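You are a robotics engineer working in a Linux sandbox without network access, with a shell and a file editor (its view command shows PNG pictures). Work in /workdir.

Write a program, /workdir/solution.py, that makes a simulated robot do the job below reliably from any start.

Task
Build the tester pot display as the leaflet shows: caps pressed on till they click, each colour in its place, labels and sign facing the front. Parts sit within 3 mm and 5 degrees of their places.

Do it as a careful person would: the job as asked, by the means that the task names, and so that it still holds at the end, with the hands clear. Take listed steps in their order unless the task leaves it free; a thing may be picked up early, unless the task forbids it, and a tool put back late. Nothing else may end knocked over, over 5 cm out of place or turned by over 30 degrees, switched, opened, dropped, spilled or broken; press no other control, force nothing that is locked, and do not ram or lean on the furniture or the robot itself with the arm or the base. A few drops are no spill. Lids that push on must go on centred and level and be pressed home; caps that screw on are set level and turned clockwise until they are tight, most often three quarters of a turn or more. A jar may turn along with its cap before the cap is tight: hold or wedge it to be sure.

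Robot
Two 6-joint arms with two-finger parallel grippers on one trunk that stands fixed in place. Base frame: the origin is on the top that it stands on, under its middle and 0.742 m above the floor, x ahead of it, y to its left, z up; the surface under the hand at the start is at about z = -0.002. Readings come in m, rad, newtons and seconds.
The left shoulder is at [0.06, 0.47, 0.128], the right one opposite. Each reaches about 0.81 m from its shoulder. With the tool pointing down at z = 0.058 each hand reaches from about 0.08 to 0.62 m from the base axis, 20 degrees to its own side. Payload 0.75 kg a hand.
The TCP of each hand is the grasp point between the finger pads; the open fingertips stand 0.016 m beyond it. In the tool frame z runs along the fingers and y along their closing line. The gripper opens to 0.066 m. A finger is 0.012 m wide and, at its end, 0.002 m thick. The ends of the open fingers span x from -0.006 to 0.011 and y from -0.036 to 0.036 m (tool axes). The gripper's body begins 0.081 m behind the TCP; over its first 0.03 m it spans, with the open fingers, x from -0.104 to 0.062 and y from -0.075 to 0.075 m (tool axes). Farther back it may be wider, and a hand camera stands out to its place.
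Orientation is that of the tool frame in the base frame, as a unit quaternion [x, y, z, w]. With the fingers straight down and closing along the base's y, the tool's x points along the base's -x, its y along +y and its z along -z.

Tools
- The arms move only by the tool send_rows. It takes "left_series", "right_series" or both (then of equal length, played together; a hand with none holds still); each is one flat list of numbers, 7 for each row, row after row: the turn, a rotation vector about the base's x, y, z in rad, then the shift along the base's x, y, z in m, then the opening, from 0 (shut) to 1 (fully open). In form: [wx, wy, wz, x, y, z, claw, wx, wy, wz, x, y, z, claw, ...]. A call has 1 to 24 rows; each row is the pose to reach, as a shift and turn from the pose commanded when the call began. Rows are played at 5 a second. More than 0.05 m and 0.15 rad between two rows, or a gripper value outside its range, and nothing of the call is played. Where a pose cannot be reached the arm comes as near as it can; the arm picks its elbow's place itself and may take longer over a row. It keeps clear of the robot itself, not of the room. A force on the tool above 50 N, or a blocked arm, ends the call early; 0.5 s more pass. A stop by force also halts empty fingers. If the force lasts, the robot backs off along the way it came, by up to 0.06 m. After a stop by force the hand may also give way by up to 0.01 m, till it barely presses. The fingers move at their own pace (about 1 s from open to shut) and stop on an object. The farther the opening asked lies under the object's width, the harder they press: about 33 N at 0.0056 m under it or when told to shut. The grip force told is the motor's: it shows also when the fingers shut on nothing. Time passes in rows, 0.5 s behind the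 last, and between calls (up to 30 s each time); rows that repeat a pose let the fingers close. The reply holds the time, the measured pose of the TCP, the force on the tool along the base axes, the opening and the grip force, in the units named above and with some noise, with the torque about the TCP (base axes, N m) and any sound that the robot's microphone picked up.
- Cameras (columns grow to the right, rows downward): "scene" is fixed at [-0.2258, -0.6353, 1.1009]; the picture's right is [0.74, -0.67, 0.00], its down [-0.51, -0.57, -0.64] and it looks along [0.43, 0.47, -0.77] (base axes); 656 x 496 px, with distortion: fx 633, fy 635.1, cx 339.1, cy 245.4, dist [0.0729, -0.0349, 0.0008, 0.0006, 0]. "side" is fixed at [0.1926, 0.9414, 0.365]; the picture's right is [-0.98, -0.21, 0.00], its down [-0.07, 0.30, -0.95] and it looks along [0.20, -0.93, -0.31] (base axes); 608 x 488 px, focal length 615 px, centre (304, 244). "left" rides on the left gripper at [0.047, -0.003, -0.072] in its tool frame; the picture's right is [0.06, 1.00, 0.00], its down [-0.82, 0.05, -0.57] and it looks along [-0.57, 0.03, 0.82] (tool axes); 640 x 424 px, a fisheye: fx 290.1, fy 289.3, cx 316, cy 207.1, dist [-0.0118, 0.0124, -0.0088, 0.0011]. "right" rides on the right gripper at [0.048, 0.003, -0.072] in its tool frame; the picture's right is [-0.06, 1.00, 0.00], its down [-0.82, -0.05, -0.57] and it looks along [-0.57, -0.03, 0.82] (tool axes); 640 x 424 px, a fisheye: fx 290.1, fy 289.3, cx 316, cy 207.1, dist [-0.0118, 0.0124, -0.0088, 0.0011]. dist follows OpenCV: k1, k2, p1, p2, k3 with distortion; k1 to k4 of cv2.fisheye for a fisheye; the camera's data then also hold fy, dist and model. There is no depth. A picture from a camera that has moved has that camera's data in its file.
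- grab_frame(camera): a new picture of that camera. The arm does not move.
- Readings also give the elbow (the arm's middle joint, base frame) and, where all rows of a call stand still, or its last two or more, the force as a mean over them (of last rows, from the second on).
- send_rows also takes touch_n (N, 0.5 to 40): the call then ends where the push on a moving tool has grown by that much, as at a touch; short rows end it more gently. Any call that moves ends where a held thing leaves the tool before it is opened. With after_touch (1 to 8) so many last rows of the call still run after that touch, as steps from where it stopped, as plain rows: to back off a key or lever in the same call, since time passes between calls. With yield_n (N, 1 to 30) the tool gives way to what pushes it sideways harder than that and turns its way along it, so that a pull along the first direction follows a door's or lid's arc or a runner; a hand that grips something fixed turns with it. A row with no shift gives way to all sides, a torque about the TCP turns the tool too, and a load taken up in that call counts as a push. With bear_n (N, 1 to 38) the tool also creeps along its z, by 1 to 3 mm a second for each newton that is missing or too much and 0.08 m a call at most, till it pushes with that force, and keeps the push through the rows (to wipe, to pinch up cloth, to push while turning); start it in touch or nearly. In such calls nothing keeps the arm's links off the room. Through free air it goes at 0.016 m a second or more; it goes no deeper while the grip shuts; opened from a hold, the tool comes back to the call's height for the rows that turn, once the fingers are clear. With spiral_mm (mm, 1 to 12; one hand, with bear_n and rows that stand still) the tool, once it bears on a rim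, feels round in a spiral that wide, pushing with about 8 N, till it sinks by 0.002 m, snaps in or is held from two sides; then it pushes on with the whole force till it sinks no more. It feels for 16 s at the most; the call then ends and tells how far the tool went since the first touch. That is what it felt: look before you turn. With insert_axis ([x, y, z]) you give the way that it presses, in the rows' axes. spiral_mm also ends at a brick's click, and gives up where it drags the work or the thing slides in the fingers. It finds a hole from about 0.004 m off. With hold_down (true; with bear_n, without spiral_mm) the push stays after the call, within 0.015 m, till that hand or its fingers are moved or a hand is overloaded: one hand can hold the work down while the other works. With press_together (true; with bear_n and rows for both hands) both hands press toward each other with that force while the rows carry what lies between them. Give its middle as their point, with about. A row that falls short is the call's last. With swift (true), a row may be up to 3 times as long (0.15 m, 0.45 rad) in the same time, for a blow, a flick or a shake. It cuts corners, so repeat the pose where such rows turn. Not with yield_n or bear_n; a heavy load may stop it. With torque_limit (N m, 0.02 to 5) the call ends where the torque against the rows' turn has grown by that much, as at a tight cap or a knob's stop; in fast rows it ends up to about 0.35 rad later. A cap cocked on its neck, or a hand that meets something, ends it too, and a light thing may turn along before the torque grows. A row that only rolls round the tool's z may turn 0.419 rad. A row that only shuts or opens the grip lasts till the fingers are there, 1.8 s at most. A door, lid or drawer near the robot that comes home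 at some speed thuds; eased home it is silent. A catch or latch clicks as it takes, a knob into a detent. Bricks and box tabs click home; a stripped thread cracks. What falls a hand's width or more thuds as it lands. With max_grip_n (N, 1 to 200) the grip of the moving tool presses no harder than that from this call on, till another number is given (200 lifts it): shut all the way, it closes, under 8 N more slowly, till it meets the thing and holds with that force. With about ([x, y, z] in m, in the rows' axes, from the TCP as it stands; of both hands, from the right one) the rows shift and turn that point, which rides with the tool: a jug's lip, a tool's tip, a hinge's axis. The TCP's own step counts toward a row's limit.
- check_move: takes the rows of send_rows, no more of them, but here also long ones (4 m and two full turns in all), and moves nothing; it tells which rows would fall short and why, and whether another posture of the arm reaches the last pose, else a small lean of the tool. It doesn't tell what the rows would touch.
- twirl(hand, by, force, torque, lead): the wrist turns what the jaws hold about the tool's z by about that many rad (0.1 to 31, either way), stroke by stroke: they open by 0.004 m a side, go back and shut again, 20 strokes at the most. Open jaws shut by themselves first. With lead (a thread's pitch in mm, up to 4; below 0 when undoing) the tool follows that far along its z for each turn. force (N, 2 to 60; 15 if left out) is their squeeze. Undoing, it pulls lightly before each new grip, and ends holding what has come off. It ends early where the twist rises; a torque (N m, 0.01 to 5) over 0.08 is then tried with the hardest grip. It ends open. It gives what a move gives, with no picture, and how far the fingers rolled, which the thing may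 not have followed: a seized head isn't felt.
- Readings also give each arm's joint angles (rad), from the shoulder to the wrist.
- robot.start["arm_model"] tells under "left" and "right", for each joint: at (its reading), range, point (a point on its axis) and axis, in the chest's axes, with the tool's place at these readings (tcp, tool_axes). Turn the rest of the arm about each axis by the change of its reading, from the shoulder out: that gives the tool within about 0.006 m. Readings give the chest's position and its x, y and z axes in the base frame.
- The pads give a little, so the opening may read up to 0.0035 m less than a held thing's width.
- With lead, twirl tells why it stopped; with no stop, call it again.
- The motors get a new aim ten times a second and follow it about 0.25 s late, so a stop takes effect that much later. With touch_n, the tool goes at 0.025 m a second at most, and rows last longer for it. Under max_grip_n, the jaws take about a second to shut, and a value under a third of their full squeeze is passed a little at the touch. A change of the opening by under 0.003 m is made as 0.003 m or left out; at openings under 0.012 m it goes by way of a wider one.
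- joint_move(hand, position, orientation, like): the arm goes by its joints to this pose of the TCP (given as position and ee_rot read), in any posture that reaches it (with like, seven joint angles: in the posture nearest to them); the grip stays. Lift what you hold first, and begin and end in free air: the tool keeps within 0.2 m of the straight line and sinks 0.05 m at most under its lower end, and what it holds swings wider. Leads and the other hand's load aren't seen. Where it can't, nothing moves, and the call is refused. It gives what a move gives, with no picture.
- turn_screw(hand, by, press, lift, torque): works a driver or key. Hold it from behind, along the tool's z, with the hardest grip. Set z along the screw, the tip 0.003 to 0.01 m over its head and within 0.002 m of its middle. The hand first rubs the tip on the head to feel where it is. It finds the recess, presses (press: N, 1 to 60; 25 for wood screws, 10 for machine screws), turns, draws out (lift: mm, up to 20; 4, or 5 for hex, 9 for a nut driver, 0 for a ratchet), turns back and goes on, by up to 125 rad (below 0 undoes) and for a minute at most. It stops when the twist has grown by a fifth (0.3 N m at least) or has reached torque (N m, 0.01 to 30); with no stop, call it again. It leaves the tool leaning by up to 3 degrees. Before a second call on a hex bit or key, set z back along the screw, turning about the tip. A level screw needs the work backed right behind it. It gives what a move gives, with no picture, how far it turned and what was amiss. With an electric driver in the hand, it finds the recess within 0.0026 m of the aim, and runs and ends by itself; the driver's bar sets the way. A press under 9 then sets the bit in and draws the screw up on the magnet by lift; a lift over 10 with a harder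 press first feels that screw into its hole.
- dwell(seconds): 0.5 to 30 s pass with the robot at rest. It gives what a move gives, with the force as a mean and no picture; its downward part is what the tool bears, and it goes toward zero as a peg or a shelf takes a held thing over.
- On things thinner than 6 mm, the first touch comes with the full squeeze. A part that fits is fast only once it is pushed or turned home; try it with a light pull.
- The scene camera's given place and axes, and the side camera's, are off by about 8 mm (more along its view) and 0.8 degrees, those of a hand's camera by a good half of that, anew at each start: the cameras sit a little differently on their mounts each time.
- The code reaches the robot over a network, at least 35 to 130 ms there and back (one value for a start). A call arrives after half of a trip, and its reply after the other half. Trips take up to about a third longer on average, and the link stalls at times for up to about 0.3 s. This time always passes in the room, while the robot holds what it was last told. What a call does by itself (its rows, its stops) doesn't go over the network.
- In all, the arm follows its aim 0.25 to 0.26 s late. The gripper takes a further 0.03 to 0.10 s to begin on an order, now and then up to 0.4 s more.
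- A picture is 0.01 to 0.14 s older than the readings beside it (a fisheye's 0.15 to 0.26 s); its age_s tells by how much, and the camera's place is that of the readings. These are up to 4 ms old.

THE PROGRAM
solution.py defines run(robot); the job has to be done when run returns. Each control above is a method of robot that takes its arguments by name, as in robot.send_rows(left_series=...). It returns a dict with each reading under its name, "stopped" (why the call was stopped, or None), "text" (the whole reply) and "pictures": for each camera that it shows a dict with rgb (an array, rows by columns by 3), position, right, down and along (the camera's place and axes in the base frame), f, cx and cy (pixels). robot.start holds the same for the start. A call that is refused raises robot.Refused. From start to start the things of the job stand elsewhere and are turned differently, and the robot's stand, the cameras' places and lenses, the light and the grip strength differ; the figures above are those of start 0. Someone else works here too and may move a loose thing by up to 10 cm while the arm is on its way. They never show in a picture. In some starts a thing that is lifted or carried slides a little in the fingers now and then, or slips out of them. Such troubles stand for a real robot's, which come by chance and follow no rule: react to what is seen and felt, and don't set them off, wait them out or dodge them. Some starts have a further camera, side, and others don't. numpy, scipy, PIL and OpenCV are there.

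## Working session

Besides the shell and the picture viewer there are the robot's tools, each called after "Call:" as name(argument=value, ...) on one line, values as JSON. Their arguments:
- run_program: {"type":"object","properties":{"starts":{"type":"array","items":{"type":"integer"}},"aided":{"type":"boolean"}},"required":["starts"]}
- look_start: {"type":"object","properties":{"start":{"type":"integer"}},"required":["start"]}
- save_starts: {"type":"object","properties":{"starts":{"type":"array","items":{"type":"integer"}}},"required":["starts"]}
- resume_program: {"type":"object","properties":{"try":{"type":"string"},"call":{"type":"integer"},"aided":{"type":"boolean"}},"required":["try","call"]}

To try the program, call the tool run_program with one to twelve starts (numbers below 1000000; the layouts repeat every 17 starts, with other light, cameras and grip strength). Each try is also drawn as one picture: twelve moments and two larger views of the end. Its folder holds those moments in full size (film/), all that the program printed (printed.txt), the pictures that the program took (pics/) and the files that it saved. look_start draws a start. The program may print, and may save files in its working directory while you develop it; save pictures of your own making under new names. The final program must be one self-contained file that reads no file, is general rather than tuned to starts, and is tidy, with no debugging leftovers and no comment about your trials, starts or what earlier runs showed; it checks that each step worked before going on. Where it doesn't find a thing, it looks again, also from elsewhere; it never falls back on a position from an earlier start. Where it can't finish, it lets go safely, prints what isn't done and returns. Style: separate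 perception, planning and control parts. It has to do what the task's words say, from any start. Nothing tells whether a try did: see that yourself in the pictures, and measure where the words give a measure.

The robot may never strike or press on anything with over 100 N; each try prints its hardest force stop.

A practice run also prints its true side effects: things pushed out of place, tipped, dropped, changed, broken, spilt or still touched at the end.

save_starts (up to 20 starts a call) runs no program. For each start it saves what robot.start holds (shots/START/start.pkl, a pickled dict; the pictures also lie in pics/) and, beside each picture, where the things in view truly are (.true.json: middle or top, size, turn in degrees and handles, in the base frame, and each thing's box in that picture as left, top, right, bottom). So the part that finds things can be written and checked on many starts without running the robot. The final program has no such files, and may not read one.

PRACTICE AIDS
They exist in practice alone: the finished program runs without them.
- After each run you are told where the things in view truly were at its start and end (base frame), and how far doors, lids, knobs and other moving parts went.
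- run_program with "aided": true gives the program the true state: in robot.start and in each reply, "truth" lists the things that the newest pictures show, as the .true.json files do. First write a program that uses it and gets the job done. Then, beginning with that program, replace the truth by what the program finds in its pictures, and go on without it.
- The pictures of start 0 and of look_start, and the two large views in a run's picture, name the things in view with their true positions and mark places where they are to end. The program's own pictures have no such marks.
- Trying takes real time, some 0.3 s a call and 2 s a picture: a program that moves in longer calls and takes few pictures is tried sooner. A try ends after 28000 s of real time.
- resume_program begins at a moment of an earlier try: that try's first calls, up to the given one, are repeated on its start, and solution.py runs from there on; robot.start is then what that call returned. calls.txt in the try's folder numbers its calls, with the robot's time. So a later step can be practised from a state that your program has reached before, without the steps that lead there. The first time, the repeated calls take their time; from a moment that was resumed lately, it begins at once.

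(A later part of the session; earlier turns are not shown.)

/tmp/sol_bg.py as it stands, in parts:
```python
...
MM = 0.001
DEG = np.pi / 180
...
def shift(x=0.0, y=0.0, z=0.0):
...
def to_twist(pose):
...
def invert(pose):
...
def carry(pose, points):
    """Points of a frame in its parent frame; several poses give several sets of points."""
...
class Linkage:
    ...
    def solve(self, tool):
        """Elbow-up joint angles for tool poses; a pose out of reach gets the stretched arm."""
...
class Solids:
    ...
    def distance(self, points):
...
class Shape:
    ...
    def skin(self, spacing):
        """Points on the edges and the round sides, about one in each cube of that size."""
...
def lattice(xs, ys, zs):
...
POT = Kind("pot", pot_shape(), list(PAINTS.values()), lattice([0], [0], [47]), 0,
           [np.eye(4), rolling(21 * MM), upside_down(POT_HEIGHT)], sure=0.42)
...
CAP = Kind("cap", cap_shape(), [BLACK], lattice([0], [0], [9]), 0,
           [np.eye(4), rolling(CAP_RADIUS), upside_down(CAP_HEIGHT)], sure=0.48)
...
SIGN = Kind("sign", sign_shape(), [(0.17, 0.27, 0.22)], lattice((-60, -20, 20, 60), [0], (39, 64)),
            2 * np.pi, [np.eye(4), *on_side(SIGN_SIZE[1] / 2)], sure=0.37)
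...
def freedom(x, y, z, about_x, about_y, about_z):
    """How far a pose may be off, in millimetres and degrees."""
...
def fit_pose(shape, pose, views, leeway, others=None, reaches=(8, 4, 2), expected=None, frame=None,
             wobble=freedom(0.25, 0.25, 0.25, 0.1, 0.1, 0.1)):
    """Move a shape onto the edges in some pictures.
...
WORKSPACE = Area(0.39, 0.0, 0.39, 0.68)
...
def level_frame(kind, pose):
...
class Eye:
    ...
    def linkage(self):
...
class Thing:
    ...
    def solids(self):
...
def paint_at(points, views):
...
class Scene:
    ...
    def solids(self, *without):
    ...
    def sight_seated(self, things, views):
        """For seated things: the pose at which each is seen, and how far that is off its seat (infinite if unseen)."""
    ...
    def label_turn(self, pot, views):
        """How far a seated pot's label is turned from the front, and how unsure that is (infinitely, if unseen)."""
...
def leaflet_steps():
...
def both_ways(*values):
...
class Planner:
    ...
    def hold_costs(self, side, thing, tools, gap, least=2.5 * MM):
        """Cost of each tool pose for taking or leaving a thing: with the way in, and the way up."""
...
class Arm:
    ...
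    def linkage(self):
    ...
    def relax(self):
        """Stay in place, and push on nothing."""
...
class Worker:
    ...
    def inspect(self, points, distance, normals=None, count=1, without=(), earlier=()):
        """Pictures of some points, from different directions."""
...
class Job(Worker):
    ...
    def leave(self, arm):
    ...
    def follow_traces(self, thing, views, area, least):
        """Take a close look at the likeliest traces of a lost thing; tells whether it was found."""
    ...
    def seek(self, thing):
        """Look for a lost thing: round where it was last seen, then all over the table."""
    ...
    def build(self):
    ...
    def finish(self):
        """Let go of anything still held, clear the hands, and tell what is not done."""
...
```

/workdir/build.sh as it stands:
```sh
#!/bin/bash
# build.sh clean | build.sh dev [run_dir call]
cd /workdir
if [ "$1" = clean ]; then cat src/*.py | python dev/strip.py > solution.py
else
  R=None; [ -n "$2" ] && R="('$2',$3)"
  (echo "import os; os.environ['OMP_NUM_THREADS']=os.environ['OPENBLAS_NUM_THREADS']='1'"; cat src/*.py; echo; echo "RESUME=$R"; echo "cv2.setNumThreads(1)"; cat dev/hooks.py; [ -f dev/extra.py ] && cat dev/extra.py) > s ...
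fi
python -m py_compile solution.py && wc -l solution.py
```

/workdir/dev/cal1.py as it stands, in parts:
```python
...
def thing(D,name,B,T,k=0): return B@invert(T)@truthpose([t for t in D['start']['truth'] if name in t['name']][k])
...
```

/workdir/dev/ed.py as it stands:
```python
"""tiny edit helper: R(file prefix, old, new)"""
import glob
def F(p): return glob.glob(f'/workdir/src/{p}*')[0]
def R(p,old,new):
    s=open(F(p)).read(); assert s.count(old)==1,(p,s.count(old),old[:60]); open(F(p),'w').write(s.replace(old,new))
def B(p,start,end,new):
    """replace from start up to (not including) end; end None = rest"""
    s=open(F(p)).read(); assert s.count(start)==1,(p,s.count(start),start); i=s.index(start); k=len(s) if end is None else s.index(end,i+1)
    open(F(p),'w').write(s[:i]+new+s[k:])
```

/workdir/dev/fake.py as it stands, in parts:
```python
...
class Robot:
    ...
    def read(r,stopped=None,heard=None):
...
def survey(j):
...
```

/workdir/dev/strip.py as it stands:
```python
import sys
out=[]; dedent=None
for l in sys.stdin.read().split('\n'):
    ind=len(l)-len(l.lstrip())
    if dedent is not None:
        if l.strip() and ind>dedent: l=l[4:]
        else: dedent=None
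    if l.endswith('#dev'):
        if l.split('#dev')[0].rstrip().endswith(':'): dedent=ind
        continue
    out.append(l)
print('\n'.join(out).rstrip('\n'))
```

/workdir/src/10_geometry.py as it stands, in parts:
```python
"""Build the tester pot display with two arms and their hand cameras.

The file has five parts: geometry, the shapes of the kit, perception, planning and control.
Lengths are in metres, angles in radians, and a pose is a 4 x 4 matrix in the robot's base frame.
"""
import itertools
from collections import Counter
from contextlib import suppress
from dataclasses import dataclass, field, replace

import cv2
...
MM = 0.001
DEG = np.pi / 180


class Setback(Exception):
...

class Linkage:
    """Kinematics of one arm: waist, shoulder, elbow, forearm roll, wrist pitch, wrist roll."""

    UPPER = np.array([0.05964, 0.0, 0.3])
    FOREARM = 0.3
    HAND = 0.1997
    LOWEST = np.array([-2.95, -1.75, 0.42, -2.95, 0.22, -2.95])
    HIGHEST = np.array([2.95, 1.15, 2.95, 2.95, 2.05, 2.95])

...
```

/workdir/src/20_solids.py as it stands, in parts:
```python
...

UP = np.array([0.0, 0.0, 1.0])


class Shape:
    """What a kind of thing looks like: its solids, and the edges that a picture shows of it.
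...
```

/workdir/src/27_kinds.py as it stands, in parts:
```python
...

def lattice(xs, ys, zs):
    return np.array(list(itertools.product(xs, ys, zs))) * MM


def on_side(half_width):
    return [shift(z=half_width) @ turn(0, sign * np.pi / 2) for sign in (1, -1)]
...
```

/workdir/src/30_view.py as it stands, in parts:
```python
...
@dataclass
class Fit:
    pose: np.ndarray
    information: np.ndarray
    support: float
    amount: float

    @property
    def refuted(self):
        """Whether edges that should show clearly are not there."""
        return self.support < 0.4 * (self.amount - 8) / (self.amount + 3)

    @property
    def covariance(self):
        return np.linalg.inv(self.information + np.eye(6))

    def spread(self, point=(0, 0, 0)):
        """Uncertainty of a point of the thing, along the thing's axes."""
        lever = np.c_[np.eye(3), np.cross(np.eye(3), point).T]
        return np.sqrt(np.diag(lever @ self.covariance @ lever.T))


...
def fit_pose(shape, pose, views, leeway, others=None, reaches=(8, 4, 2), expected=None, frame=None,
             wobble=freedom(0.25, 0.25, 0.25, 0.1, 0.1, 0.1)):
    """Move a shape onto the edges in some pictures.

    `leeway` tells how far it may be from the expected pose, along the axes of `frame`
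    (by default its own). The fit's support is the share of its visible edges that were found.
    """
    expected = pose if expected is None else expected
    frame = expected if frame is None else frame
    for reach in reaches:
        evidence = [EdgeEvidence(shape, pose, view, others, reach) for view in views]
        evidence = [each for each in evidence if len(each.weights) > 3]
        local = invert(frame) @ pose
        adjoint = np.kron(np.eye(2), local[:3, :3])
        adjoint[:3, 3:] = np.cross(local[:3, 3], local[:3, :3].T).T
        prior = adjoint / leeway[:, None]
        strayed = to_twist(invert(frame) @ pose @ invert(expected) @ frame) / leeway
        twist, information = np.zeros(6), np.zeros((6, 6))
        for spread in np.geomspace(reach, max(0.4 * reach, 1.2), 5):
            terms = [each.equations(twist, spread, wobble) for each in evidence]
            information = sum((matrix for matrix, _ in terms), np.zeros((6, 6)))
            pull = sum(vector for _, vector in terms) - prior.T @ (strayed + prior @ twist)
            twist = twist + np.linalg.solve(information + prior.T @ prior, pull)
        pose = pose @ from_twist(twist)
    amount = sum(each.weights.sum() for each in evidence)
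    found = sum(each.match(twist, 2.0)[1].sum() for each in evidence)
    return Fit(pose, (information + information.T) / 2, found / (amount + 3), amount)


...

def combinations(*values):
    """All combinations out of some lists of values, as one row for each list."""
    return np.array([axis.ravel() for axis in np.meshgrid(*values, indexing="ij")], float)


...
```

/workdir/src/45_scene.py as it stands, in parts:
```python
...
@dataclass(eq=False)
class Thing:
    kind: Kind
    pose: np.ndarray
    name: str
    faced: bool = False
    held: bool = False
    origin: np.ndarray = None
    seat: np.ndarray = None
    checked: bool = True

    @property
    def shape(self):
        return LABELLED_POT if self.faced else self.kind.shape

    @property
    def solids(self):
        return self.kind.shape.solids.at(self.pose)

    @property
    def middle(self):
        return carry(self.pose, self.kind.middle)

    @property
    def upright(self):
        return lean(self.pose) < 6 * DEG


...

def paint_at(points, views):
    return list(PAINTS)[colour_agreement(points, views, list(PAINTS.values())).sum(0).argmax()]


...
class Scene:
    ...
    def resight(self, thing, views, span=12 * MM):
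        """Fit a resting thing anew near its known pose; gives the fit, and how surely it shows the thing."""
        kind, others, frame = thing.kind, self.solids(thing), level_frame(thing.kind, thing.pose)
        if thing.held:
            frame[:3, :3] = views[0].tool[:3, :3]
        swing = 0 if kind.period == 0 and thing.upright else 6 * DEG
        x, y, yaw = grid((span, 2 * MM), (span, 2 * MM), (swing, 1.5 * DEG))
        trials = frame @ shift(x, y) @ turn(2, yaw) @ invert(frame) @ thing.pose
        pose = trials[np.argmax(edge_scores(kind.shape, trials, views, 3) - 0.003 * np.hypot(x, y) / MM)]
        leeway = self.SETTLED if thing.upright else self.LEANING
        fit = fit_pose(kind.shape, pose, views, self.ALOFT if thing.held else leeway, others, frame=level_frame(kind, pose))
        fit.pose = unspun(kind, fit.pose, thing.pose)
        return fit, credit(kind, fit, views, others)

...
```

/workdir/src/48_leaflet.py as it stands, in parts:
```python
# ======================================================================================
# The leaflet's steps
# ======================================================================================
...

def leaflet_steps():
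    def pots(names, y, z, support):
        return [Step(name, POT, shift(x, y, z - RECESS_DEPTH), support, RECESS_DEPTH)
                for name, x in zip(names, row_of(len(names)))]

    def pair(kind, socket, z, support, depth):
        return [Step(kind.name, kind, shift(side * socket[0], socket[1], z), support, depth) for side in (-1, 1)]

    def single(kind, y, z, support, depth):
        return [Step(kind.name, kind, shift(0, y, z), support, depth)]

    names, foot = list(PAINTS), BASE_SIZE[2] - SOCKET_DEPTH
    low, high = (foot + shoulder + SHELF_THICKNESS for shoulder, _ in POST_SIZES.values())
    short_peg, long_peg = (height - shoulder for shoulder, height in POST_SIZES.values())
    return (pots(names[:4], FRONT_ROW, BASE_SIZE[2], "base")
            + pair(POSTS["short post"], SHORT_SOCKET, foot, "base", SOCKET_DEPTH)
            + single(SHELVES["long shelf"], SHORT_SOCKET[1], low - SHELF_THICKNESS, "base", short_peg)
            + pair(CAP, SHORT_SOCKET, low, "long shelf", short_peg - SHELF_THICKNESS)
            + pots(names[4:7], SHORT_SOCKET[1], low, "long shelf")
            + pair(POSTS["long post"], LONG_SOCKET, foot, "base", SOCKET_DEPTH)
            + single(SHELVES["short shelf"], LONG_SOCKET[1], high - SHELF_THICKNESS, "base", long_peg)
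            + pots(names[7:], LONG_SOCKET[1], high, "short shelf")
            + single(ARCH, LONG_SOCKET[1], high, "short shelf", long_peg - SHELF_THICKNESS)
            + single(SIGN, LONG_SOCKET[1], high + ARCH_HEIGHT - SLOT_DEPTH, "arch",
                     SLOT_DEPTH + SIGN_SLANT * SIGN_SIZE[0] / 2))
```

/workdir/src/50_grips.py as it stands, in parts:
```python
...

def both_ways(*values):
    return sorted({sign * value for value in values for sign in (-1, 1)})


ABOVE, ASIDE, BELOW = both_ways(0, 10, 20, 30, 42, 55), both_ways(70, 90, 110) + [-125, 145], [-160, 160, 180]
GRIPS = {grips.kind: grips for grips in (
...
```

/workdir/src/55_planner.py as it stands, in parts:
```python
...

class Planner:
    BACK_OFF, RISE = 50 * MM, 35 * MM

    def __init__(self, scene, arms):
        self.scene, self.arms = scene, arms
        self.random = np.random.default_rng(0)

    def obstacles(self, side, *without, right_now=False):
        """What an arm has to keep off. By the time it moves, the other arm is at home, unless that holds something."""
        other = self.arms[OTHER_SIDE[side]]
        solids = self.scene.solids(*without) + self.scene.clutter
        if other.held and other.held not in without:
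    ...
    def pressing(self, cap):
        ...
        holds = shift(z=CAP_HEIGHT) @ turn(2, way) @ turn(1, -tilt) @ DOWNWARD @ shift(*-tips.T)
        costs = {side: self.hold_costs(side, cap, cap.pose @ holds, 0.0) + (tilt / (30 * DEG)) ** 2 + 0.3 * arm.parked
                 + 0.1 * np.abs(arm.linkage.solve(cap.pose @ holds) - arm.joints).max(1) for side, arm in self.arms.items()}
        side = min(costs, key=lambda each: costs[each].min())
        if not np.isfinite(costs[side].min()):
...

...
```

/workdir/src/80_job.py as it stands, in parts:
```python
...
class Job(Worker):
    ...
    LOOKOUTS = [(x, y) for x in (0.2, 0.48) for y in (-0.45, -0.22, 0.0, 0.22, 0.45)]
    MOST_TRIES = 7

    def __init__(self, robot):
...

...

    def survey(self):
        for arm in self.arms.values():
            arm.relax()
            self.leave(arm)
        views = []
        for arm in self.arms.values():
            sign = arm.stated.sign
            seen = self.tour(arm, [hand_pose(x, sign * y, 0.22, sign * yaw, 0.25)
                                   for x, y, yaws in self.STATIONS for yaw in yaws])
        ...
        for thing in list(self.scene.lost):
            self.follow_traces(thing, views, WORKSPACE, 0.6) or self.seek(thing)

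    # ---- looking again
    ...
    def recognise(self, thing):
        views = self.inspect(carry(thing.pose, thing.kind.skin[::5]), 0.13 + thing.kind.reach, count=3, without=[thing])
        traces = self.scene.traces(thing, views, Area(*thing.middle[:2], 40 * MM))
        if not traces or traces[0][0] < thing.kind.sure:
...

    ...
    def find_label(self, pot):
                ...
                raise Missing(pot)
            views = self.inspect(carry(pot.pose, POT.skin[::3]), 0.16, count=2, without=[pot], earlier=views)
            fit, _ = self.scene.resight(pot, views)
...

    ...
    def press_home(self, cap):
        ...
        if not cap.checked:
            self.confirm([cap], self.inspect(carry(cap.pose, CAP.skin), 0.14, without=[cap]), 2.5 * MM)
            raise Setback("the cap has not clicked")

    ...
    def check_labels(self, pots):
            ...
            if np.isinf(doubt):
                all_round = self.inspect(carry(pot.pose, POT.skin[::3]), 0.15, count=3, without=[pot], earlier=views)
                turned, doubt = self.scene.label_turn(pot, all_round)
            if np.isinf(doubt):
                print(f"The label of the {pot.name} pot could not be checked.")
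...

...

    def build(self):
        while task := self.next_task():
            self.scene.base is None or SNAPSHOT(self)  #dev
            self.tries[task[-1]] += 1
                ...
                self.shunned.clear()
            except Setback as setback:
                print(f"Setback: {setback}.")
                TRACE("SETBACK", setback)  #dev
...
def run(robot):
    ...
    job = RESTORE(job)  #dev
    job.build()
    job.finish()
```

```bash
cd /workdir; cat src/42_calibration.py; cat src/*.py | python dev/strip.py > /tmp/clean.py; wc -l /tmp/clean.py; awk 'length>120{print NR": "length": "$0}' /tmp/clean.py; python -m pyflakes /tmp/clean.py 2>&1 | head; cut -c1-330 /tmp/a.txt
```

```text
# ======================================================================================
# Perception: calibration of the arms and their cameras
# ======================================================================================

def pose_of(picture):
    axes = np.array([picture["right"], picture["down"], picture["along"]], float).T
    left, _, right = np.linalg.svd(axes)
    return make_pose(left @ right, picture["position"])


def tool_reading(reading, side):
    return make_pose(Rotation.from_quat(reading[side + "_ee_rot"]).as_matrix(), reading[side + "_position"])


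class Eye:
    """A hand camera, with the errors of its arm: joint readings (6), camera mount (6), stand (5)."""

    STEADY = freedom(0.25, 0.1, 0.5, 0.1, 0.1, 0.2)
    LIKELY_ERRORS = np.r_[np.array([1, 1, 1, 2.5, 2.5, 2.5]) * DEG, freedom(4, 4, 7, 0.5, 0.5, 0.5),
                          freedom(4, 4, 2, 0.5, 0.5, 0)[:5]]

    def __init__(self, start, side):
        self.side, self.stated_linkage = side, Linkage(side)
        picture = start["pictures"][side]
        self.lens = Lens(picture)
        self.stated_mount, self.mounts_read = invert(tool_reading(start, side)) @ pose_of(picture), 1
        self.errors = np.zeros(17)
        self.disc = np.uint8(self.lens.rays[..., 2] > np.cos(Lens.FIELD)) * 255
        self.masks = {}
        self.white, self.table = np.full(3, 220, np.float32), np.array(WOOD)

    @property
    def offsets(self):
        return self.errors[:6]

    @property
    def mount(self):
        return self.stated_mount @ from_twist(self.errors[6:12])

    @property
    def linkage(self):
        return Linkage(self.side, self.errors[12:])

    def clear_of_fingers(self, gap):
        key = (round(gap / MM), *np.round(self.errors[6:9] / MM))
        if key not in self.masks:
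            self.masks = dict(list(self.masks.items())[-12:])
            self.masks[key] = self.disc.copy()
            for hull in finger_hulls(gap):
                self.masks[key][self.lens.covered(carry(invert(self.mount), hull), 0.014)] = 0
        return self.masks[key]

    def read_mount(self, picture, joints):
        """Average the camera's stated place on the hand over all pictures; each reading is rounded."""
        self.mounts_read += 1
        change = to_twist(invert(self.stated_linkage.tool(joints) @ self.stated_mount) @ pose_of(picture))
        self.stated_mount = self.stated_mount @ from_twist(change / self.mounts_read)

    def view(self, picture, gap, screens):
        joints = self.stated_linkage.solve(pose_of(picture) @ invert(self.stated_mount))
        screens = screens + arm_solids(self.linkage, joints, with_hand=False)
        return self.place(View(self.side, self.lens, np.asarray(picture["rgb"]), joints, gap, screens=screens))

    def place(self, view):
        """Give a view the camera pose that follows from the errors known so far."""
        view.tool = self.linkage.tool(view.read_joints + self.offsets)
        view.pose = view.tool @ self.mount
        view.clear, view.white, view.table = self.clear_of_fingers(view.gap), self.white, self.table
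        return view

    def balance(self, views):
        """Take the lightest of the nearly colourless pixels for white, and note the table's colour."""
        pixels = np.concatenate([view.rgb[::4, ::4][view.clear[::4, ::4] > 0] for view in views])
        pixels = pixels[(pixels.max(1) < 250) & (pixels.min(1) > 0.75 * pixels.max(1))]
        self.white = np.median(pixels[pixels.min(1) >= np.percentile(pixels.min(1), 85)], 0).astype(np.float32)
        points = lattice(range(120, 520, 15), range(-560, 560, 15), [0])
        pixels = np.concatenate([sample(view.rgb, view.project(points[view.shows(points)])) for view in views])
        self.table = np.median(pixels, 0) / self.white

    def sight_fingers(self, views, search=False):
        """Fit the fingers' edges in pictures of one opening; gives their pose in the camera's frame."""
        mount, shape, pose = self.mount, finger_shape(views[0].gap), np.eye(4)
        close_ups = [View(self.side, self.lens, view.rgb, None, view.gap, mount, clear=self.disc) for view in views]
        if search:
            trials = shift(*grid((12 * MM, 2 * MM), (12 * MM, 2 * MM), (22 * MM, 2 * MM)))
            pose = trials[edge_scores(shape, trials, close_ups, blur=5, samples=60).argmax()]
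        fit = fit_pose(shape, pose, close_ups, freedom(6, 6, 10, 0.6, 0.6, 0.6), reaches=(14, 8, 4, 2),
                       expected=np.eye(4), frame=mount, wobble=self.STEADY * np.sqrt(len(views)))
        if search:
            self.errors[6:12] = to_twist(invert(self.stated_mount) @ invert(fit.pose) @ mount)
        fit.pose = invert(mount) @ fit.pose
        return fit


def whitening(information):
    values, vectors = np.linalg.eigh(information)
    return np.sqrt(np.maximum(values, 0))[:, None] * vectors.T


def calibrate(eyes, finger_fits, base_fits, base):
    """Find the errors of both arms, and the base's pose, that explain what the cameras saw.

    finger_fits holds (side, fit) and base_fits (view, fit), each fit in its camera's frame.
    """
    sightings = finger_fits + [(view.side, fit) for view, fit in base_fits]
    weights = np.array([whitening(fit.information) for _, fit in sightings])
    seen = invert(np.array([fit.pose for _, fit in sightings]))
    sides = np.array([side for side, _ in sightings])
    joints = np.array([view.read_joints for view, _ in base_fits])
    count = len(finger_fits)

    def residuals(values):
        expected = np.zeros_like(seen)
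        for eye, errors in zip(eyes.values(), values[4:].reshape(2, -1)):
            eye.errors = errors.copy()
            in_tool = invert(eye.linkage.tool(joints + eye.offsets)) @ base @ shift(*values[:3]) @ turn(2, values[3])
            mine = sides == eye.side
            expected[mine] = invert(eye.mount) @ np.r_[np.tile(np.eye(4), (count, 1, 1)), in_tool][mine]
        miss = seen @ expected
        miss = np.einsum("nij,nj->ni", weights, np.c_[miss[:, :3, 3], Rotation.from_matrix(miss[:, :3, :3]).as_rotvec()])
        miss /= (1 + (miss ** 2).sum(1, keepdims=True) / 16) ** 0.3
        return np.r_[miss.ravel(), values[4:] / np.tile(Eye.LIKELY_ERRORS, 2)]

    guess = np.concatenate([np.zeros(4)] + [eye.errors for eye in eyes.values()])
    values = least_squares(residuals, guess, x_scale=0.01, max_nfev=15).x
    residuals(values)
    return base @ shift(*values[:3]) @ turn(2, values[3])


def glimpse_base(views):
    """The base's rough pose, from pictures whose cameras are not calibrated yet; None if it is not seen."""
    spots, size = WORKSPACE.spots(5 * MM)
    agreement = colour_agreement(np.c_[spots, np.full(len(spots), 20 * MM)], views, BASE.colours).reshape(size)
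    agreement = cv2.blur(agreement, (5, 5))
    patches = cv2.connectedComponents(np.uint8(agreement > 0.55 * agreement.max()))[1].ravel()
    patch = spots[patches == np.bincount(patches[patches > 0], minlength=1).argmax()]
    if not 0.5 < len(patch) * (5 * MM) ** 2 / (BASE_SIZE[0] * BASE_SIZE[1]) < 2:
        return None
    _, (length, width), angle = cv2.minAreaRect(np.float32(patch / MM))
    return shift(*patch.mean(0), -4 * MM) @ turn(2, (angle + 90 * (length < width)) * DEG)


def sight_base(base, view, wide):
    """Fit the base in one picture. A wide search tries it both ways round."""
    if wide:
        x, y, yaw = grid((48 * MM, 4 * MM), (48 * MM, 4 * MM), (12 * DEG, 2 * DEG))
        trials = base @ shift(x, y) @ turn(2, yaw)
        hues = colour_agreement(carry(trials, BASE.probes).reshape(-1, 3), [view], BASE.colours).reshape(len(x), -1)
        base = trials[(edge_scores(BASE.shape, trials, [view], 4, samples=80) * hues.mean(1)).argmax()]
        fits = [fit_pose(BASE.shape, base @ turn(2, half), [view], freedom(20, 20, 10, 3, 3, 3), reaches=(10, 6, 3, 2))
                for half in (0, np.pi)]
        return max(fits, key=lambda fit: fit.support)
    return fit_pose(BASE.shape, base, [view], freedom(10, 10, 6, 2, 2, 2), reaches=(6, 3, 2))


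def calibrate_on_base(eyes, views, base):
    """Calibrate both arms on their own fingers and on the base; gives the base's pose."""
    finger_fits = []
    for side, eye in eyes.items():
        for opened in (True, False):
            group = [view for view in views if view.side == side and (view.gap > 50 * MM) == opened]
            finger_fits.append((side, eye.sight_fingers(group[::len(group) // 6 + 1])))
    for stage in range(4):
        fits = []
        for view in views:
            eyes[view.side].place(view)
            outline = carry(base, BASE.shape.outline(carry(invert(base), view.eye))[0])
            if view.shows(outline).sum() >= 120 and np.linalg.norm(view.eye - base[:3, 3]) < 0.42:
                fits.append((view, sight_base(base, view, wide=stage < 2)))
        fits = [(view, fit) for view, fit in fits if fit.support > 0.55]
        if sum(fit.support * np.cos(heading(fit.pose) - heading(base)) for _, fit in fits) < 0:
            base = base @ turn(2, np.pi)
        fits = [(view, replace(fit, pose=invert(view.pose) @ fit.pose)) for view, fit in fits
                if np.cos(heading(fit.pose) - heading(base)) > 0]
        if min(sum(view.side == side for view, _ in fits) for side in eyes) < 1 + stage:
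            raise Setback("the base is not seen well enough to calibrate on it")
        base = calibrate(eyes, finger_fits, fits, base)
    for view in views:
        eyes[view.side].place(view)
    return base
2811 /tmp/clean.py
1142: 121:         miss = np.einsum("nij,nj->ni", weights, np.c_[miss[:, :3, 3], Rotation.from_matrix(miss[:, :3, :3]).as_rotvec()])
1481: 124:         fit = fit_pose(kind.shape, pose, views, self.ALOFT if thing.held else leeway, others, frame=level_frame(kind, pose))
1545: 125:             fit = fit_pose(kind.shape, seat, views, freedom(1, 1, 1, 1.5, 1.5, 1), self.solids(thing), reaches=(12, 6, 3, 2))
1580: 122:             fits = [fit_pose(SIGN.shape, start @ shift(along), [front], freedom(5, 0.01, 5, 0.01, 8, 0.01), self.solids(),
1971: 122:         """Level moves that take a hemmed-in thing into the open, each with its fingertip's start and its gain in room."""
2009: 124:                  + 0.1 * np.abs(arm.linkage.solve(cap.pose @ holds) - arm.joints).max(1) for side, arm in self.arms.items()}
2251: 123:         misses = np.r_[(carry(level, points) - carry(now, points)).ravel(), to_twist(level @ invert(now))[3:], np.zeros(6)]
2507: 122:     STATIONS = ((0.25, 0.36, (1.2, -0.2, -1.6, -2.8)), (0.43, 0.51, (-1.4, 0.1, 1.6)), (0.42, 0.30, (1.5, 0, -1.5, -2.8)),
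2572: 129:         return self.inspect(lattice((-1, 0, 1), (-1, 0, 1), [0]) * half / MM + [x, y, self.scene.table + 40 * MM], 0.25, count=3)
2678: 128:                 close = self.inspect(carry(thing.pose, thing.kind.skin[::3]), 0.12 + thing.kind.reach, count=2, without=[thing])
python3.13: No module named pyflakes
```

```bash
cd /workdir; for d in runs/02[5-9]_* runs/03[0-6]_* runs/040_*; do [ -f $d/trace.txt ] && awk -v d=${d#runs/} '/ STEP /{n++; s=$4" "$5} / > .*held thing left/{print d, "step", n, s, $2} /SLID/{k++} END{if(k) print d, "slid", k, "of", n}' $d/trace.txt; done | tr '\n' ';'; echo; cut -c1-330 /tmp/a.txt
```

```text
029_start1 slid 2 of 19;029_start5 slid 1 of 19;032_start0 step 7 long shelf 552s;032_start0 slid 4 of 21;032_start2 slid 2 of 22;032_start3 slid 3 of 19;032_start4 slid 3 of 18;032_start8 step 3 yellow left 398s;032_start8 step 17 short shelf 1281s;033_start12 slid 4 of 10;033_start6 slid 2 of 21;033_start7 slid 1 of 20;033_start9 step 3 yellow left 517s;033_start9 step 12 blue left 995s;033_start9 slid 2 of 23;035_start11 slid 1 of 20;035_start13 slid 1 of 20;035_start8 step 16 short shelf 1163s;036_start19 slid 2 of 22;036_start20 step 18 pink left 1214s;036_start20 slid 2 of 23;036_start22 slid 1 of 33;036_start24 step 15 short shelf 1020s;040_start48 step 18 arch left 1131s;040_start48 slid 2 of 20;040_start51 slid 4 of 21;040_start52 slid 3 of 19;040_start53 step 3 yellow right 455s;040_start53 slid 1 of 22;040_start54 step 3 yellow left 449s;040_start54 slid 1 of 21;040_start55 slid 1 of 19;040_start56 slid 2 of 20;
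```

```bash
ps aux | grep -c "fake.py"; ps aux | grep "fake.py" | head -5 | cut -c1-200; ls /workdir/runs | grep faker; tail -2 /workdir/runs/faker100/trace.txt; cat /tmp/a.txt
```

```text
8
agent    10830  0.0  0.0   3660  2416 ?        S    17:05   0:00 xargs -P2 -I{} bash -c echo "{}" $(python /workdir/dev/fake.py {} 2>&1 | grep -v "^cpu" | uniq -w 10 | tail -8)
agent    10835  0.0  0.1   5260  4204 ?        S    17:05   0:00 bash -c echo "15 rand=100 tag=r100" $(python /workdir/dev/fake.py 15 rand=100 tag=r100 2>&1 | grep -v "^cpu" | uniq -w 10 | tail -8)
agent    10836  0.0  0.1   5260  4200 ?        S    17:05   0:00 bash -c echo "16 rand=101 tag=r101" $(python /workdir/dev/fake.py 16 rand=101 tag=r101 2>&1 | grep -v "^cpu" | uniq -w 10 | tail -8)
agent    10838  0.0  0.0   5260  2148 ?        S    17:05   0:00 bash -c echo "16 rand=101 tag=r101" $(python /workdir/dev/fake.py 16 rand=101 tag=r101 2>&1 | grep -v "^cpu" | uniq -w 10 | tail -8)
faker100
faker101
201 284s snapshot cpu 38
201 284s STEP red left 2.7   tilt 30
```

```bash
cd /workdir/dev; cat > e_.py <<'EOF'
from ed import *
B('10','"""Build the tester','import itertools','''"""Build the tester pot display with two arms and their hand cameras.

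The hand cameras first tour the table. Their pictures serve to calibrate both arms on the display's base, and to
find each part by fitting its edges. The parts are then placed in the leaflet's order, guided by the camera of the
hand that holds them. Each step is checked before the next begins; a part that has gone astray is looked for anew.

The file runs: geometry, the shapes of the kit, perception, planning, control.
Lengths are in metres, angles in radians, and a pose is a 4 x 4 matrix in the robot's base frame.
"""
''')
R('10','''DEG = np.pi / 180
''','''DEG = np.pi / 180
UP = np.array([0.0, 0.0, 1.0])
''')
R('20','''UP = np.array([0.0, 0.0, 1.0])


''','')
s=open(F('30')).read(); i=s.index('def combinations'); tail=s[i:]; open(F('30'),'w').write(s[:i].rstrip()+'\n')
lat='''def lattice(xs, ys, zs):
    return np.array(list(itertools.product(xs, ys, zs))) * MM


'''
bw='''def both_ways(*values):
    return sorted({sign * value for value in values for sign in (-1, 1)})


'''
R('27',lat,''); R('50',bw,'')
R('10','class Linkage:',tail.rstrip()+'\n\n\n'+lat.replace('zs):\n','zs):\n    """Points at all combinations of some coordinates, which are given in millimetres."""\n',1)+bw+'class Linkage:')
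R('48',"# The leaflet's steps","# Planning: the leaflet's steps")
R('48','''def leaflet_steps():
''','''def leaflet_steps():
    """What the leaflet shows, in its order. Seats are poses in the frame of the display's base."""
''')
R('42','''        miss = np.einsum("nij,nj->ni", weights, np.c_[miss[:, :3, 3], Rotation.from_matrix(miss[:, :3, :3]).as_rotvec()])
''','''        twists = np.c_[miss[:, :3, 3], Rotation.from_matrix(miss[:, :3, :3]).as_rotvec()]
        miss = np.einsum("nij,nj->ni", weights, twists)
''')
R('45','''class Thing:
''','''class Thing:
    """A thing in the room. A `faced` pot's frame is turned to its label; `seat` is a placed part's pose on the base."""
''')
R('45','''        leeway = self.SETTLED if thing.upright else self.LEANING
        fit = fit_pose(kind.shape, pose, views, self.ALOFT if thing.held else leeway, others, frame=level_frame(kind, pose))
''','''        leeway = self.ALOFT if thing.held else self.SETTLED if thing.upright else self.LEANING
        fit = fit_pose(kind.shape, pose, views, leeway, others, frame=level_frame(kind, pose))
''')
R('45','''freedom(1, 1, 1, 1.5, 1.5, 1), self.solids(thing), reaches=(12, 6, 3, 2))''','''freedom(1, 1, 1, 1.5, 1.5, 1), self.solids(thing), (12, 6, 3, 2))''')
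R('45','''            fits = [fit_pose(SIGN.shape, start @ shift(along), [front], freedom(5, 0.01, 5, 0.01, 8, 0.01), self.solids(),
                             expected=pose, frame=pads) for along in (0, -pitch, pitch) for start in starts]
''','''            in_plane = freedom(5, 0.01, 5, 0.01, 8, 0.01)
            fits = [fit_pose(SIGN.shape, start @ shift(x), [front], in_plane, self.solids(), expected=pose, frame=pads)
                    for x in (0, -pitch, pitch) for start in starts]
''')
R('45','''def paint_at(points, views):
''','''def paint_at(points, views):
    """The name of the paint that fits the colour of some points best."""
''')
R('55','''Level moves that take a hemmed-in thing into the open, each with its fingertip's start and its gain in room.''','''Pushes that take a hemmed-in thing into the open: the fingertip's start, its move, and the gain in room.''')
R('55','''        costs = {side: self.hold_costs(side, cap, cap.pose @ holds, 0.0) + (tilt / (30 * DEG)) ** 2 + 0.3 * arm.parked
                 + 0.1 * np.abs(arm.linkage.solve(cap.pose @ holds) - arm.joints).max(1) for side, arm in self.arms.items()}
''','''        tools = cap.pose @ holds
        costs = {side: self.hold_costs(side, cap, tools, 0.0) + (tilt / (30 * DEG)) ** 2 + 0.3 * arm.parked
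                 + 0.1 * np.abs(arm.linkage.solve(tools) - arm.joints).max(1) for side, arm in self.arms.items()}
''')
R('55','''class Planner:
''','''class Planner:
    """Chooses holds, places and postures by their cost, which is infinite for one that cannot be used."""

''')
R('60','''        misses = np.r_[(carry(level, points) - carry(now, points)).ravel(), to_twist(level @ invert(now))[3:], np.zeros(6)]
        stride = max(0.004, 4 * np.abs(misses[:-9]).max())
''','''        aside = (carry(level, points) - carry(now, points)).ravel()
        misses = np.r_[aside, to_twist(level @ invert(now))[3:], np.zeros(6)]
        stride = max(0.004, 4 * np.abs(aside).max())
''')
R('30','''class Fit:
''','''class Fit:
    """A fitted pose. `amount` counts the edge samples in view, and `support` is the share of them that were found."""
''')
R('30','''    (by default its own). The fit's support is the share of its visible edges that were found.
''','''    (by default its own). `reaches` are the distances in pixels over which edges are sought, round by round.
''')
B('80','''    STATIONS = (''','''    MOST_TRIES''','''    """Works through the leaflet, checks each step, and deals with setbacks."""

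    # The left camera's tour, which the right one mirrors: x, y and the directions to look in.
    STATIONS = ((0.25, 0.36, (1.2, -0.2, -1.6, -2.8)), (0.43, 0.51, (-1.4, 0.1, 1.6)),
                (0.42, 0.30, (1.5, 0, -1.5, -2.8)), (0.30, 0.08, (-2.8, -1.4, 0, 1.3)), (0.2, 0.22, (-2.9,)))
    # Views of the base for the calibration: the hand's yaw, tilt and distance.
    BASE_VIEWS = ((0, 0, 0.01), (1.3, 0.3, 0.09), (-1.3, 0.3, 0.09), (0, 0.55, 0.16), (2.5, 0, 0.04), (-2.5, 0, 0.04))
    # A grid over the table, for looking for a lost thing.
    LOOKOUTS = [(x, y) for x in (0.2, 0.48) for y in (-0.45, -0.22, 0.0, 0.22, 0.45)]
''')
R('80','''    def survey(self):
        for arm in self.arms.values():
            arm.relax()
            self.leave(arm)
        views = []
''','''    def survey(self):
        """Tour the table, calibrate on the base and find the parts. A repeated tour looks in other directions."""
        for arm in self.arms.values():
            arm.relax()
            self.leave(arm)
        views, swerve = [], 0.3 * np.sin(2 * (self.tries[self.survey] - 1))
''')
R('80','''sign * yaw, 0.25)''','''sign * yaw + swerve, 0.25)''')
R('80','''            self.follow_traces(thing, views, WORKSPACE, 0.6) or self.seek(thing)
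''','''            if not self.follow_traces(thing, views, WORKSPACE, 0.6):
                self.seek(thing)
''')
R('80','''        return self.inspect(lattice((-1, 0, 1), (-1, 0, 1), [0]) * half / MM + [x, y, self.scene.table + 40 * MM], 0.25, count=3)
''','''        square = lattice((-1, 0, 1), (-1, 0, 1), [0]) * half / MM
        return self.inspect(square + [x, y, self.scene.table + 40 * MM], 0.25, count=3)

    def look_at(self, thing, distance, count, earlier=()):
        points = carry(thing.pose, thing.kind.skin[::3])
        return self.inspect(points, distance + thing.kind.reach, count=count, without=[thing], earlier=earlier)
''')
R('80','''        views = self.inspect(carry(thing.pose, thing.kind.skin[::5]), 0.13 + thing.kind.reach, count=3, without=[thing])
''','''        views = self.look_at(thing, 0.13, 3)
''')
R('80','''self.inspect(carry(pot.pose, POT.skin[::3]), 0.16, count=2, without=[pot], earlier=views)''','''self.look_at(pot, 0.13, 2, views)''')
R('80','''                close = self.inspect(carry(thing.pose, thing.kind.skin[::3]), 0.12 + thing.kind.reach, count=2, without=[thing])
                pose, miss = self.scene.sight_seated([thing], close)[0]
''','''                pose, miss = self.scene.sight_seated([thing], self.look_at(thing, 0.12, 2))[0]
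''')
R('80','''self.inspect(carry(cap.pose, CAP.skin), 0.14, without=[cap])''','''self.look_at(cap, 0.13, 1)''')
R('80','''                all_round = self.inspect(carry(pot.pose, POT.skin[::3]), 0.15, count=3, without=[pot], earlier=views)
                turned, doubt = self.scene.label_turn(pot, all_round)
''','''                turned, doubt = self.scene.label_turn(pot, self.look_at(pot, 0.12, 3, views))
''')
R('80','''    def build(self):
''','''    def build(self):
        """Do task after task, until all are done or one has failed too often."""
''')
R('80','''            except Setback as setback:
''','''            except (Setback, ValueError) as setback:  # numpy raises ValueError where a measurement is degenerate
''')
R('80','''    job.build()
    job.finish()
''','''    try:
        job.build()
    finally:
        job.finish()
''')
EOF
python e_.py; cd ..; ./build.sh dev; cat src/*.py | python dev/strip.py > /tmp/clean.py;  awk 'length>120{print NR": "length": "$0}' /tmp/clean.py; cat > /tmp/t.py <<'EOF'
import ast,re,collections
s=open('/tmp/clean.py').read(); t=ast.parse(s); W=collections.Counter(re.findall(r'[A-Za-z_]\w*',s))
names=set()
for n in ast.walk(t):
    if isinstance(n,(ast.FunctionDef,ast.ClassDef)): names.add(n.name)
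    elif isinstance(n,ast.Name) and isinstance(n.ctx,ast.Store): names.add(n.id)
    elif isinstance(n,ast.alias): names.add(n.asname or n.name)
    elif isinstance(n,ast.Attribute) and isinstance(n.ctx,ast.Store): names.add(n.attr)
print('once',[n for n in names if W[n]<2])
for f in ast.walk(t):
    if isinstance(f,ast.FunctionDef):
        st={n.id for n in ast.walk(f) if isinstance(n,ast.Name) and isinstance(n.ctx,ast.Store)}|{a.arg for a in f.args.args}; ld={n.id for n in ast.walk(f) if isinstance(n,ast.Name) and isinstance(n.ctx,ast.Load)}
        if st-ld-{'_','self'}: print(f.name,st-ld-{'_','self'})
EOF
python /tmp/t.py; grep -n "TRACE\|DBG\|#dev" /tmp/clean.py; sleep 540; cut -c1-330 /tmp/a.txt
```

```text
2933 solution.py
once ['__getitem__', '__add__', '__post_init__']
weight_torques {'upper'}
path {'count'}
track {'score'}
16 rand=101 tag=r101 leaflet [ 0.6 -0.1] -85 base [ 0.4 -0.1] 3 released green at [181.5 60.9 -2.2] lean 0 The display is built. t 1206 calls 1025 seated 18/19 labels [-0.2 0.1 -0.3 0.4 0.1 0.3 -0.0 -0.0 -0.2] held []
15 rand=100 tag=r100 leaflet [0.6 0.0] -94 base [0.4 0.0] 89 released short post at [408.0 135.6 0.1] lean 1 Setback: the cap has not clicked. released sign at [ 585.8 -322.5 -1.3] lean 0 Not done: place the sign. t 1219 calls 1064 seated 17/19 labels [ 0.0 0.3 0.3 -0.4 0.2 0.1 0.0 -0.5 0.0] held []
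1 rand=103 tag=r103 leaflet [ 0.6 -0.1] -96 base [ 0.2 -0.1] 106 The display is built. t 1183 calls 1009 seated 19/19 labels [ 0.2 0.2 -0.5 0.2 -0.5 -0.2 -0.0 -0.2 -0.3] held []
0 rand=102 tag=r102 leaflet [0.5 0.0] -84 base [ 0.3 -0.0] 100 released sign at [243.6 -33.0 192.2] lean 13 Setback: the sign is not where it was. !! HIT 1022 right sign -4.1 The display is built. t 1416 calls 1176 seated 19/19 labels [-0.0 0.2 0.3 -0.1 0.1 -1.2 -0.2 0.1 0.2] held []
2 rand=104 tag=r104 leaflet [0.6 0.0] -95 base [0.4 0.1] 179 Setback: the cap has not clicked. released sign at [ 587.2 -271.9 0.8] lean 0 Not done: place the sign. t 1221 calls 1047 seated 18/19 labels [-0.2 0.5 -0.4 -0.6 0.2 0.1 0.1 -0.1 -0.3] held []
3 rand=105 tag=r105 leaflet [0.6 0.1] -97 base [0.3 0.1] 161 The display is built. t 1192 calls 1025 seated 19/19 labels [ 0.4 -0.2 -0.5 0.9 0.0 -0.0 -0.0 -0.4 -0.3] held []
4 rand=106 tag=r106 leaflet [ 0.6 -0.1] -97 base [ 0.4 -0.1] 88 released red at [280.8 1.2 -5.5] lean 0 The display is built. t 1396 calls 1157 seated 19/19 labels [ 0.3 -0.3 -0.1 -0.0 -0.2 -0.2 -0.1 -1.1 -0.1] held []
5 rand=107 tag=r107 leaflet [ 0.6 -0.0] -90 base [ 0.3 -0.0] 4 The display is built. t 1146 calls 988 seated 19/19 labels [ 0.2 -0.3 -0.4 -0.1 -0.0 -0.1 0.2 -0.4 -0.3] held []
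6 rand=108 tag=r108 leaflet [0.6 0.0] -97 base [0.4 0.0] -100 Setback: the sign is not where it was. released sign at [ 560.3 -340.5 -1.1] lean 0 Not done: place the sign. t 1154 calls 999 seated 18/19 labels [ 0.3 0.6 0.3 -0.2 -0.0 0.2 -0.6 -0.2 -0.3] held []
7 rand=109 tag=r109 leaflet [0.6 0.1] -85 base [0.2 0.1] 14 !! HIT 543 right long shelf -2.8 released cap at [353.5 98.3 52.7] lean 1 !! HIT 549 right long shelf -4.8 Setback: the cap is not where it was. Not done: place the cap, place the teal, place the blue, place the purple, place the long post, place the long post, place th
8 rand=110 tag=r110 leaflet [ 0.6 -0.0] -86 base [ 0.3 -0.0] 19 released long post at [400.5 50.6 7.6] lean 7 The long post seems to sit a little off its place. The display is built. t 1164 calls 999 seated 18/19 labels [-0.2 -0.6 -0.2 0.2 -0.1 0.9 -0.2 -0.0 0.4] held []
```

```bash
cd /workdir; for r in 100 104 108; do echo == $r; awk '/STEP sign/{f=1} f' runs/faker$r/trace.txt | grep -v "snapshot\|display\|support" | head -14 | cut -c1-140; done; echo == 109;  awk '$1>515&&$1<560' runs/faker109/trace.txt | grep -v snapshot | cut -c1-140| head -30; echo == 110; grep -A14 "STEP long post" runs/faker110/trace.txt | grep -v "display\|lower"| cut -c1-140; echo == 100;  grep -A14 "STEP short post" runs/faker100/trace.txt | grep -v "display\|lower"| cut -c1-140
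```

```text
== 100
983 1125s STEP sign right 6.1 stage air tilt 0
989 1135s   track sign score 0.33 (0.68 0.60 0.10) moved [0.2 0.1 0.2 0.0 0.0 -0.3]
993 1138s   track sign score 0.24 (0.53 0.46 0.07) moved [0.9 -0.3 0.2 0.0 0.1 -0.3]
995 1140s   gap 2.8 hold off [0.2 -0.0 0.6 -0.3 0.2 -0.2]
1002 1151s   held 0.64 41 [0.0 -0.1 0.0 -0.0 0.0 -0.3]
1006 1157s   track sign score 0.39 (0.82 0.63 0.12) moved [2.6 -0.2 7.4 -0.0 1.2 0.0]
1010 1160s   track sign score 0.38 (0.86 0.66 0.09) moved [0.3 -0.2 8.8 0.4 1.0 -0.1]
1012 1162s   gap 0.0 hold off [0.7 -0.6 -0.4 0.5 -0.7 -0.0]
1015 1166s SETBACK the sign is not where it was
1018 1169s SETBACK the sign cannot be set down from this hold
1021 1172s SETBACK the sign cannot be set down from this hold
1024 1175s SETBACK the sign cannot be set down from this hold
1027 1177s SETBACK the sign cannot be set down from this hold
1030 1180s SETBACK the sign cannot be set down from this hold
== 104
963 1110s STEP sign right 5.2 stage air tilt 20
970 1124s   track sign score 0.33 (0.68 0.61 0.09) moved [0.0 0.1 0.2 0.0 0.0 -0.3]
974 1128s   track sign score 0.23 (0.61 0.48 0.02) moved [0.2 0.6 0.1 -0.0 0.0 0.2]
976 1130s   gap 2.8 hold off [0.1 0.1 0.2 -0.1 0.1 0.1]
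983 1141s   held 0.58 32 [0.0 -0.1 0.0 0.0 0.0 -0.1]
988 1153s   track sign score 0.40 (0.83 0.66 0.12) moved [5.0 -0.8 6.4 0.0 -0.4 -0.2]
992 1156s   track sign score 0.33 (0.74 0.60 0.08) moved [0.1 -0.6 9.1 0.0 -0.3 -0.0]
994 1158s   gap 0.0 hold off [-0.3 -0.0 0.2 0.1 0.4 -0.1]
997 1162s SETBACK the sign is not where it was
1000 1165s SETBACK the sign cannot be set down from this hold
1003 1168s SETBACK the sign cannot be set down from this hold
1006 1171s SETBACK the sign cannot be set down from this hold
1009 1174s SETBACK the sign cannot be set down from this hold
1012 1176s SETBACK the sign cannot be set down from this hold
== 108
920 1067s STEP sign right 5.5 stage air tilt 10
926 1076s   track sign score 0.34 (0.91 0.71 0.02) moved [-0.2 0.5 -0.0 0.0 -0.0 0.1]
930 1079s   track sign score 0.33 (0.86 0.71 0.02) moved [-0.6 0.3 0.2 -0.0 -0.0 -0.1]
932 1081s   gap 2.8 hold off [-0.3 -0.2 0.0 0.1 -0.1 -0.1]
938 1089s   held 0.75 29 [-0.0 0.1 -0.0 0.0 -0.0 0.1]
943 1096s   track sign score 0.34 (0.91 0.70 0.02) moved [-1.4 -0.4 7.2 -0.5 -0.5 -0.0]
947 1100s   track sign score 0.33 (0.86 0.70 0.02) moved [0.8 0.8 7.8 -0.0 0.5 -0.1]
949 1102s   gap 0.0 hold off [-0.8 0.2 0.7 -0.0 0.4 0.1]
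952 1106s SETBACK the sign is not where it was
955 1109s SETBACK the sign cannot be set down from this hold
958 1111s SETBACK the sign cannot be set down from this hold
961 1114s SETBACK the sign cannot be set down from this hold
964 1117s SETBACK the sign cannot be set down from this hold
967 1120s SETBACK the sign cannot be set down from this hold
== 109
517 618s STEP cap right 2.0   tilt 30
522 626s   track cap score 0.55 (0.64 0.46 0.77) moved [0.1 0.9 -0.0 -0.0 -0.0 -0.0]
526 629s   track cap score 0.50 (0.57 0.43 0.77) moved [0.3 0.0 -0.0 0.0 0.0 -0.0]
528 631s   gap 17.5 hold off [-0.0 0.1 -0.0 -0.3 -0.0 0.1]
535 641s   display 0.91 140 [-0.6 -0.4 0.0 -0.2 0.1 -0.1] [0.3 0.4 0.4]
535 641s   support 0.89 60 [0.0 -0.0 0.0 -0.0 -0.0 -0.0]
535 641s   held 0.44 0.49 33 [0.3 -0.0 0.1 -0.0 -0.1 -0.0] [8.4 0.2 -11.2 0.2 1.0 0.4] SLID
539 645s   display 0.93 145 [0.2 0.3 0.0 -0.2 0.1 -0.0] [0.3 0.3 0.3]
539 645s   support 0.91 58 [0.0 0.0 -0.1 0.0 -0.0 -0.0]
539 645s   held 0.33 0.29 28 [0.1 0.1 -0.3 0.1 -0.2 0.1] [1.2 0.1 -2.5 0.1 -1.9 0.2] 
540 645s   lower [0.3 -0.3 17.7] [0.0]
541 646s   lower [0.5 -0.5 13.8] [0.0]
542 647s   lower [0.3 -0.2 10.3] [0.0]
543 648s   lower [0.5 -0.3 6.8] [0.0]
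544 649s   lower [0.2 -0.1 3.6] [0.0]
545 649s   lower [0.2 -0.3 -0.3] [0.0]
547 650s   held 0.34 0.56 28 [0.0 0.0 -0.1 0.0 -0.1 0.0] [-9.4 -0.2 9.2 -0.1 -8.0 -0.2] SLID
547 650s   height [-13.3]
553 655s   display 0.75 258 [0.1 0.1 0.1 -0.2 0.0 -0.0] [0.3 0.3 0.3]
553 655s   misfit cap 0.11 34 [0.5 2.2 -0.6 -1.6 0.4 0.0] 2.9
== 110
687 796s STEP long post right 0.0   tilt 0
691 801s   track long post score 0.61 (0.76 0.49 0.56 0.35 0.41) moved [-0.3 0.5 0.1 0.2 -0.1 0.0]
695 805s   track long post score 0.69 (0.85 0.57 0.56 0.50 0.43) moved [-0.2 -0.2 -0.1 -0.1 0.0 0.0]
697 807s   gap 18.8 hold off [-0.6 -0.0 0.5 -0.1 0.0 -0.1]
704 819s   held 0.87 0.73 67 [-0.1 -0.1 0.5 -0.0 0.0 -0.0] [-0.3 -0.1 1.1 -0.1 0.5 0.0] 
708 822s   held 0.87 0.87 67 [-0.0 -0.0 0.1 -0.0 0.0 -0.0] [-0.0 -0.0 0.1 -0.0 0.0 -0.0] 
--
724 834s STEP long post right 0.6   tilt 30
730 850s   track long post score 0.47 (0.60 0.37 0.59 0.16 0.31) moved [0.4 0.3 0.1 0.1 -0.3 0.0]
734 854s   track long post score 0.10 (0.58 0.41 0.77 0.00 0.41) moved [-0.2 -0.0 -0.2 0.0 -0.0 0.0]
736 856s   gap 18.5 hold off [0.7 0.0 -0.4 -0.0 0.3 -0.1]
742 865s   held 0.43 0.44 19 [0.1 -0.0 0.1 -0.0 -0.0 -0.0] [1.3 -0.1 -0.5 0.1 8.2 0.1] 
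746 868s   held 0.43 0.47 19 [-0.0 -0.0 0.0 0.0 -0.0 0.0] [1.2 -0.0 -0.5 0.2 8.5 0.4] SLID
== 100
364 474s STEP short post right 0.0   tilt 0
371 487s   track short post score 0.61 (0.75 0.49 0.68 0.20 0.46) moved [0.7 0.3 0.2 -0.0 -0.2 -0.0]
375 490s   track short post score 0.70 (0.86 0.57 0.67 0.42 0.49) moved [0.3 0.0 0.1 -0.0 -0.0 -0.0]
377 492s   gap 18.8 hold off [0.0 0.0 -0.0 0.1 -0.1 0.1]
383 498s   held 0.80 0.80 50 [-0.0 0.0 -0.1 0.0 -0.1 -0.0] [-0.0 0.0 -0.1 0.0 -0.1 -0.0] 
387 501s   held 0.81 0.81 50 [0.0 0.0 -0.0 0.0 -0.0 -0.0] [0.0 0.0 -0.0 0.0 -0.0 -0.0] 
--
403 514s STEP short post right 1.0   tilt 42
408 522s   track short post score 0.65 (0.80 0.52 0.71 0.29 0.46) moved [0.9 1.8 0.2 0.4 0.1 -0.0]
412 525s   track short post score 0.54 (0.68 0.43 0.73 0.23 0.37) moved [-0.1 -0.1 -0.0 -0.0 0.1 0.0]
414 527s   gap 18.8 hold off [0.0 -0.1 0.1 0.1 0.3 -0.0]
421 539s   held 0.55 0.63 32 [0.9 -0.1 -0.5 -0.0 0.1 -0.1] [2.3 -0.1 -2.8 -0.0 1.4 -0.1] SLID
425 542s   held 0.64 0.64 26 [0.1 -0.0 -0.1 0.0 0.1 0.0] [0.1 -0.0 -0.2 0.0 0.1 0.0] 
```

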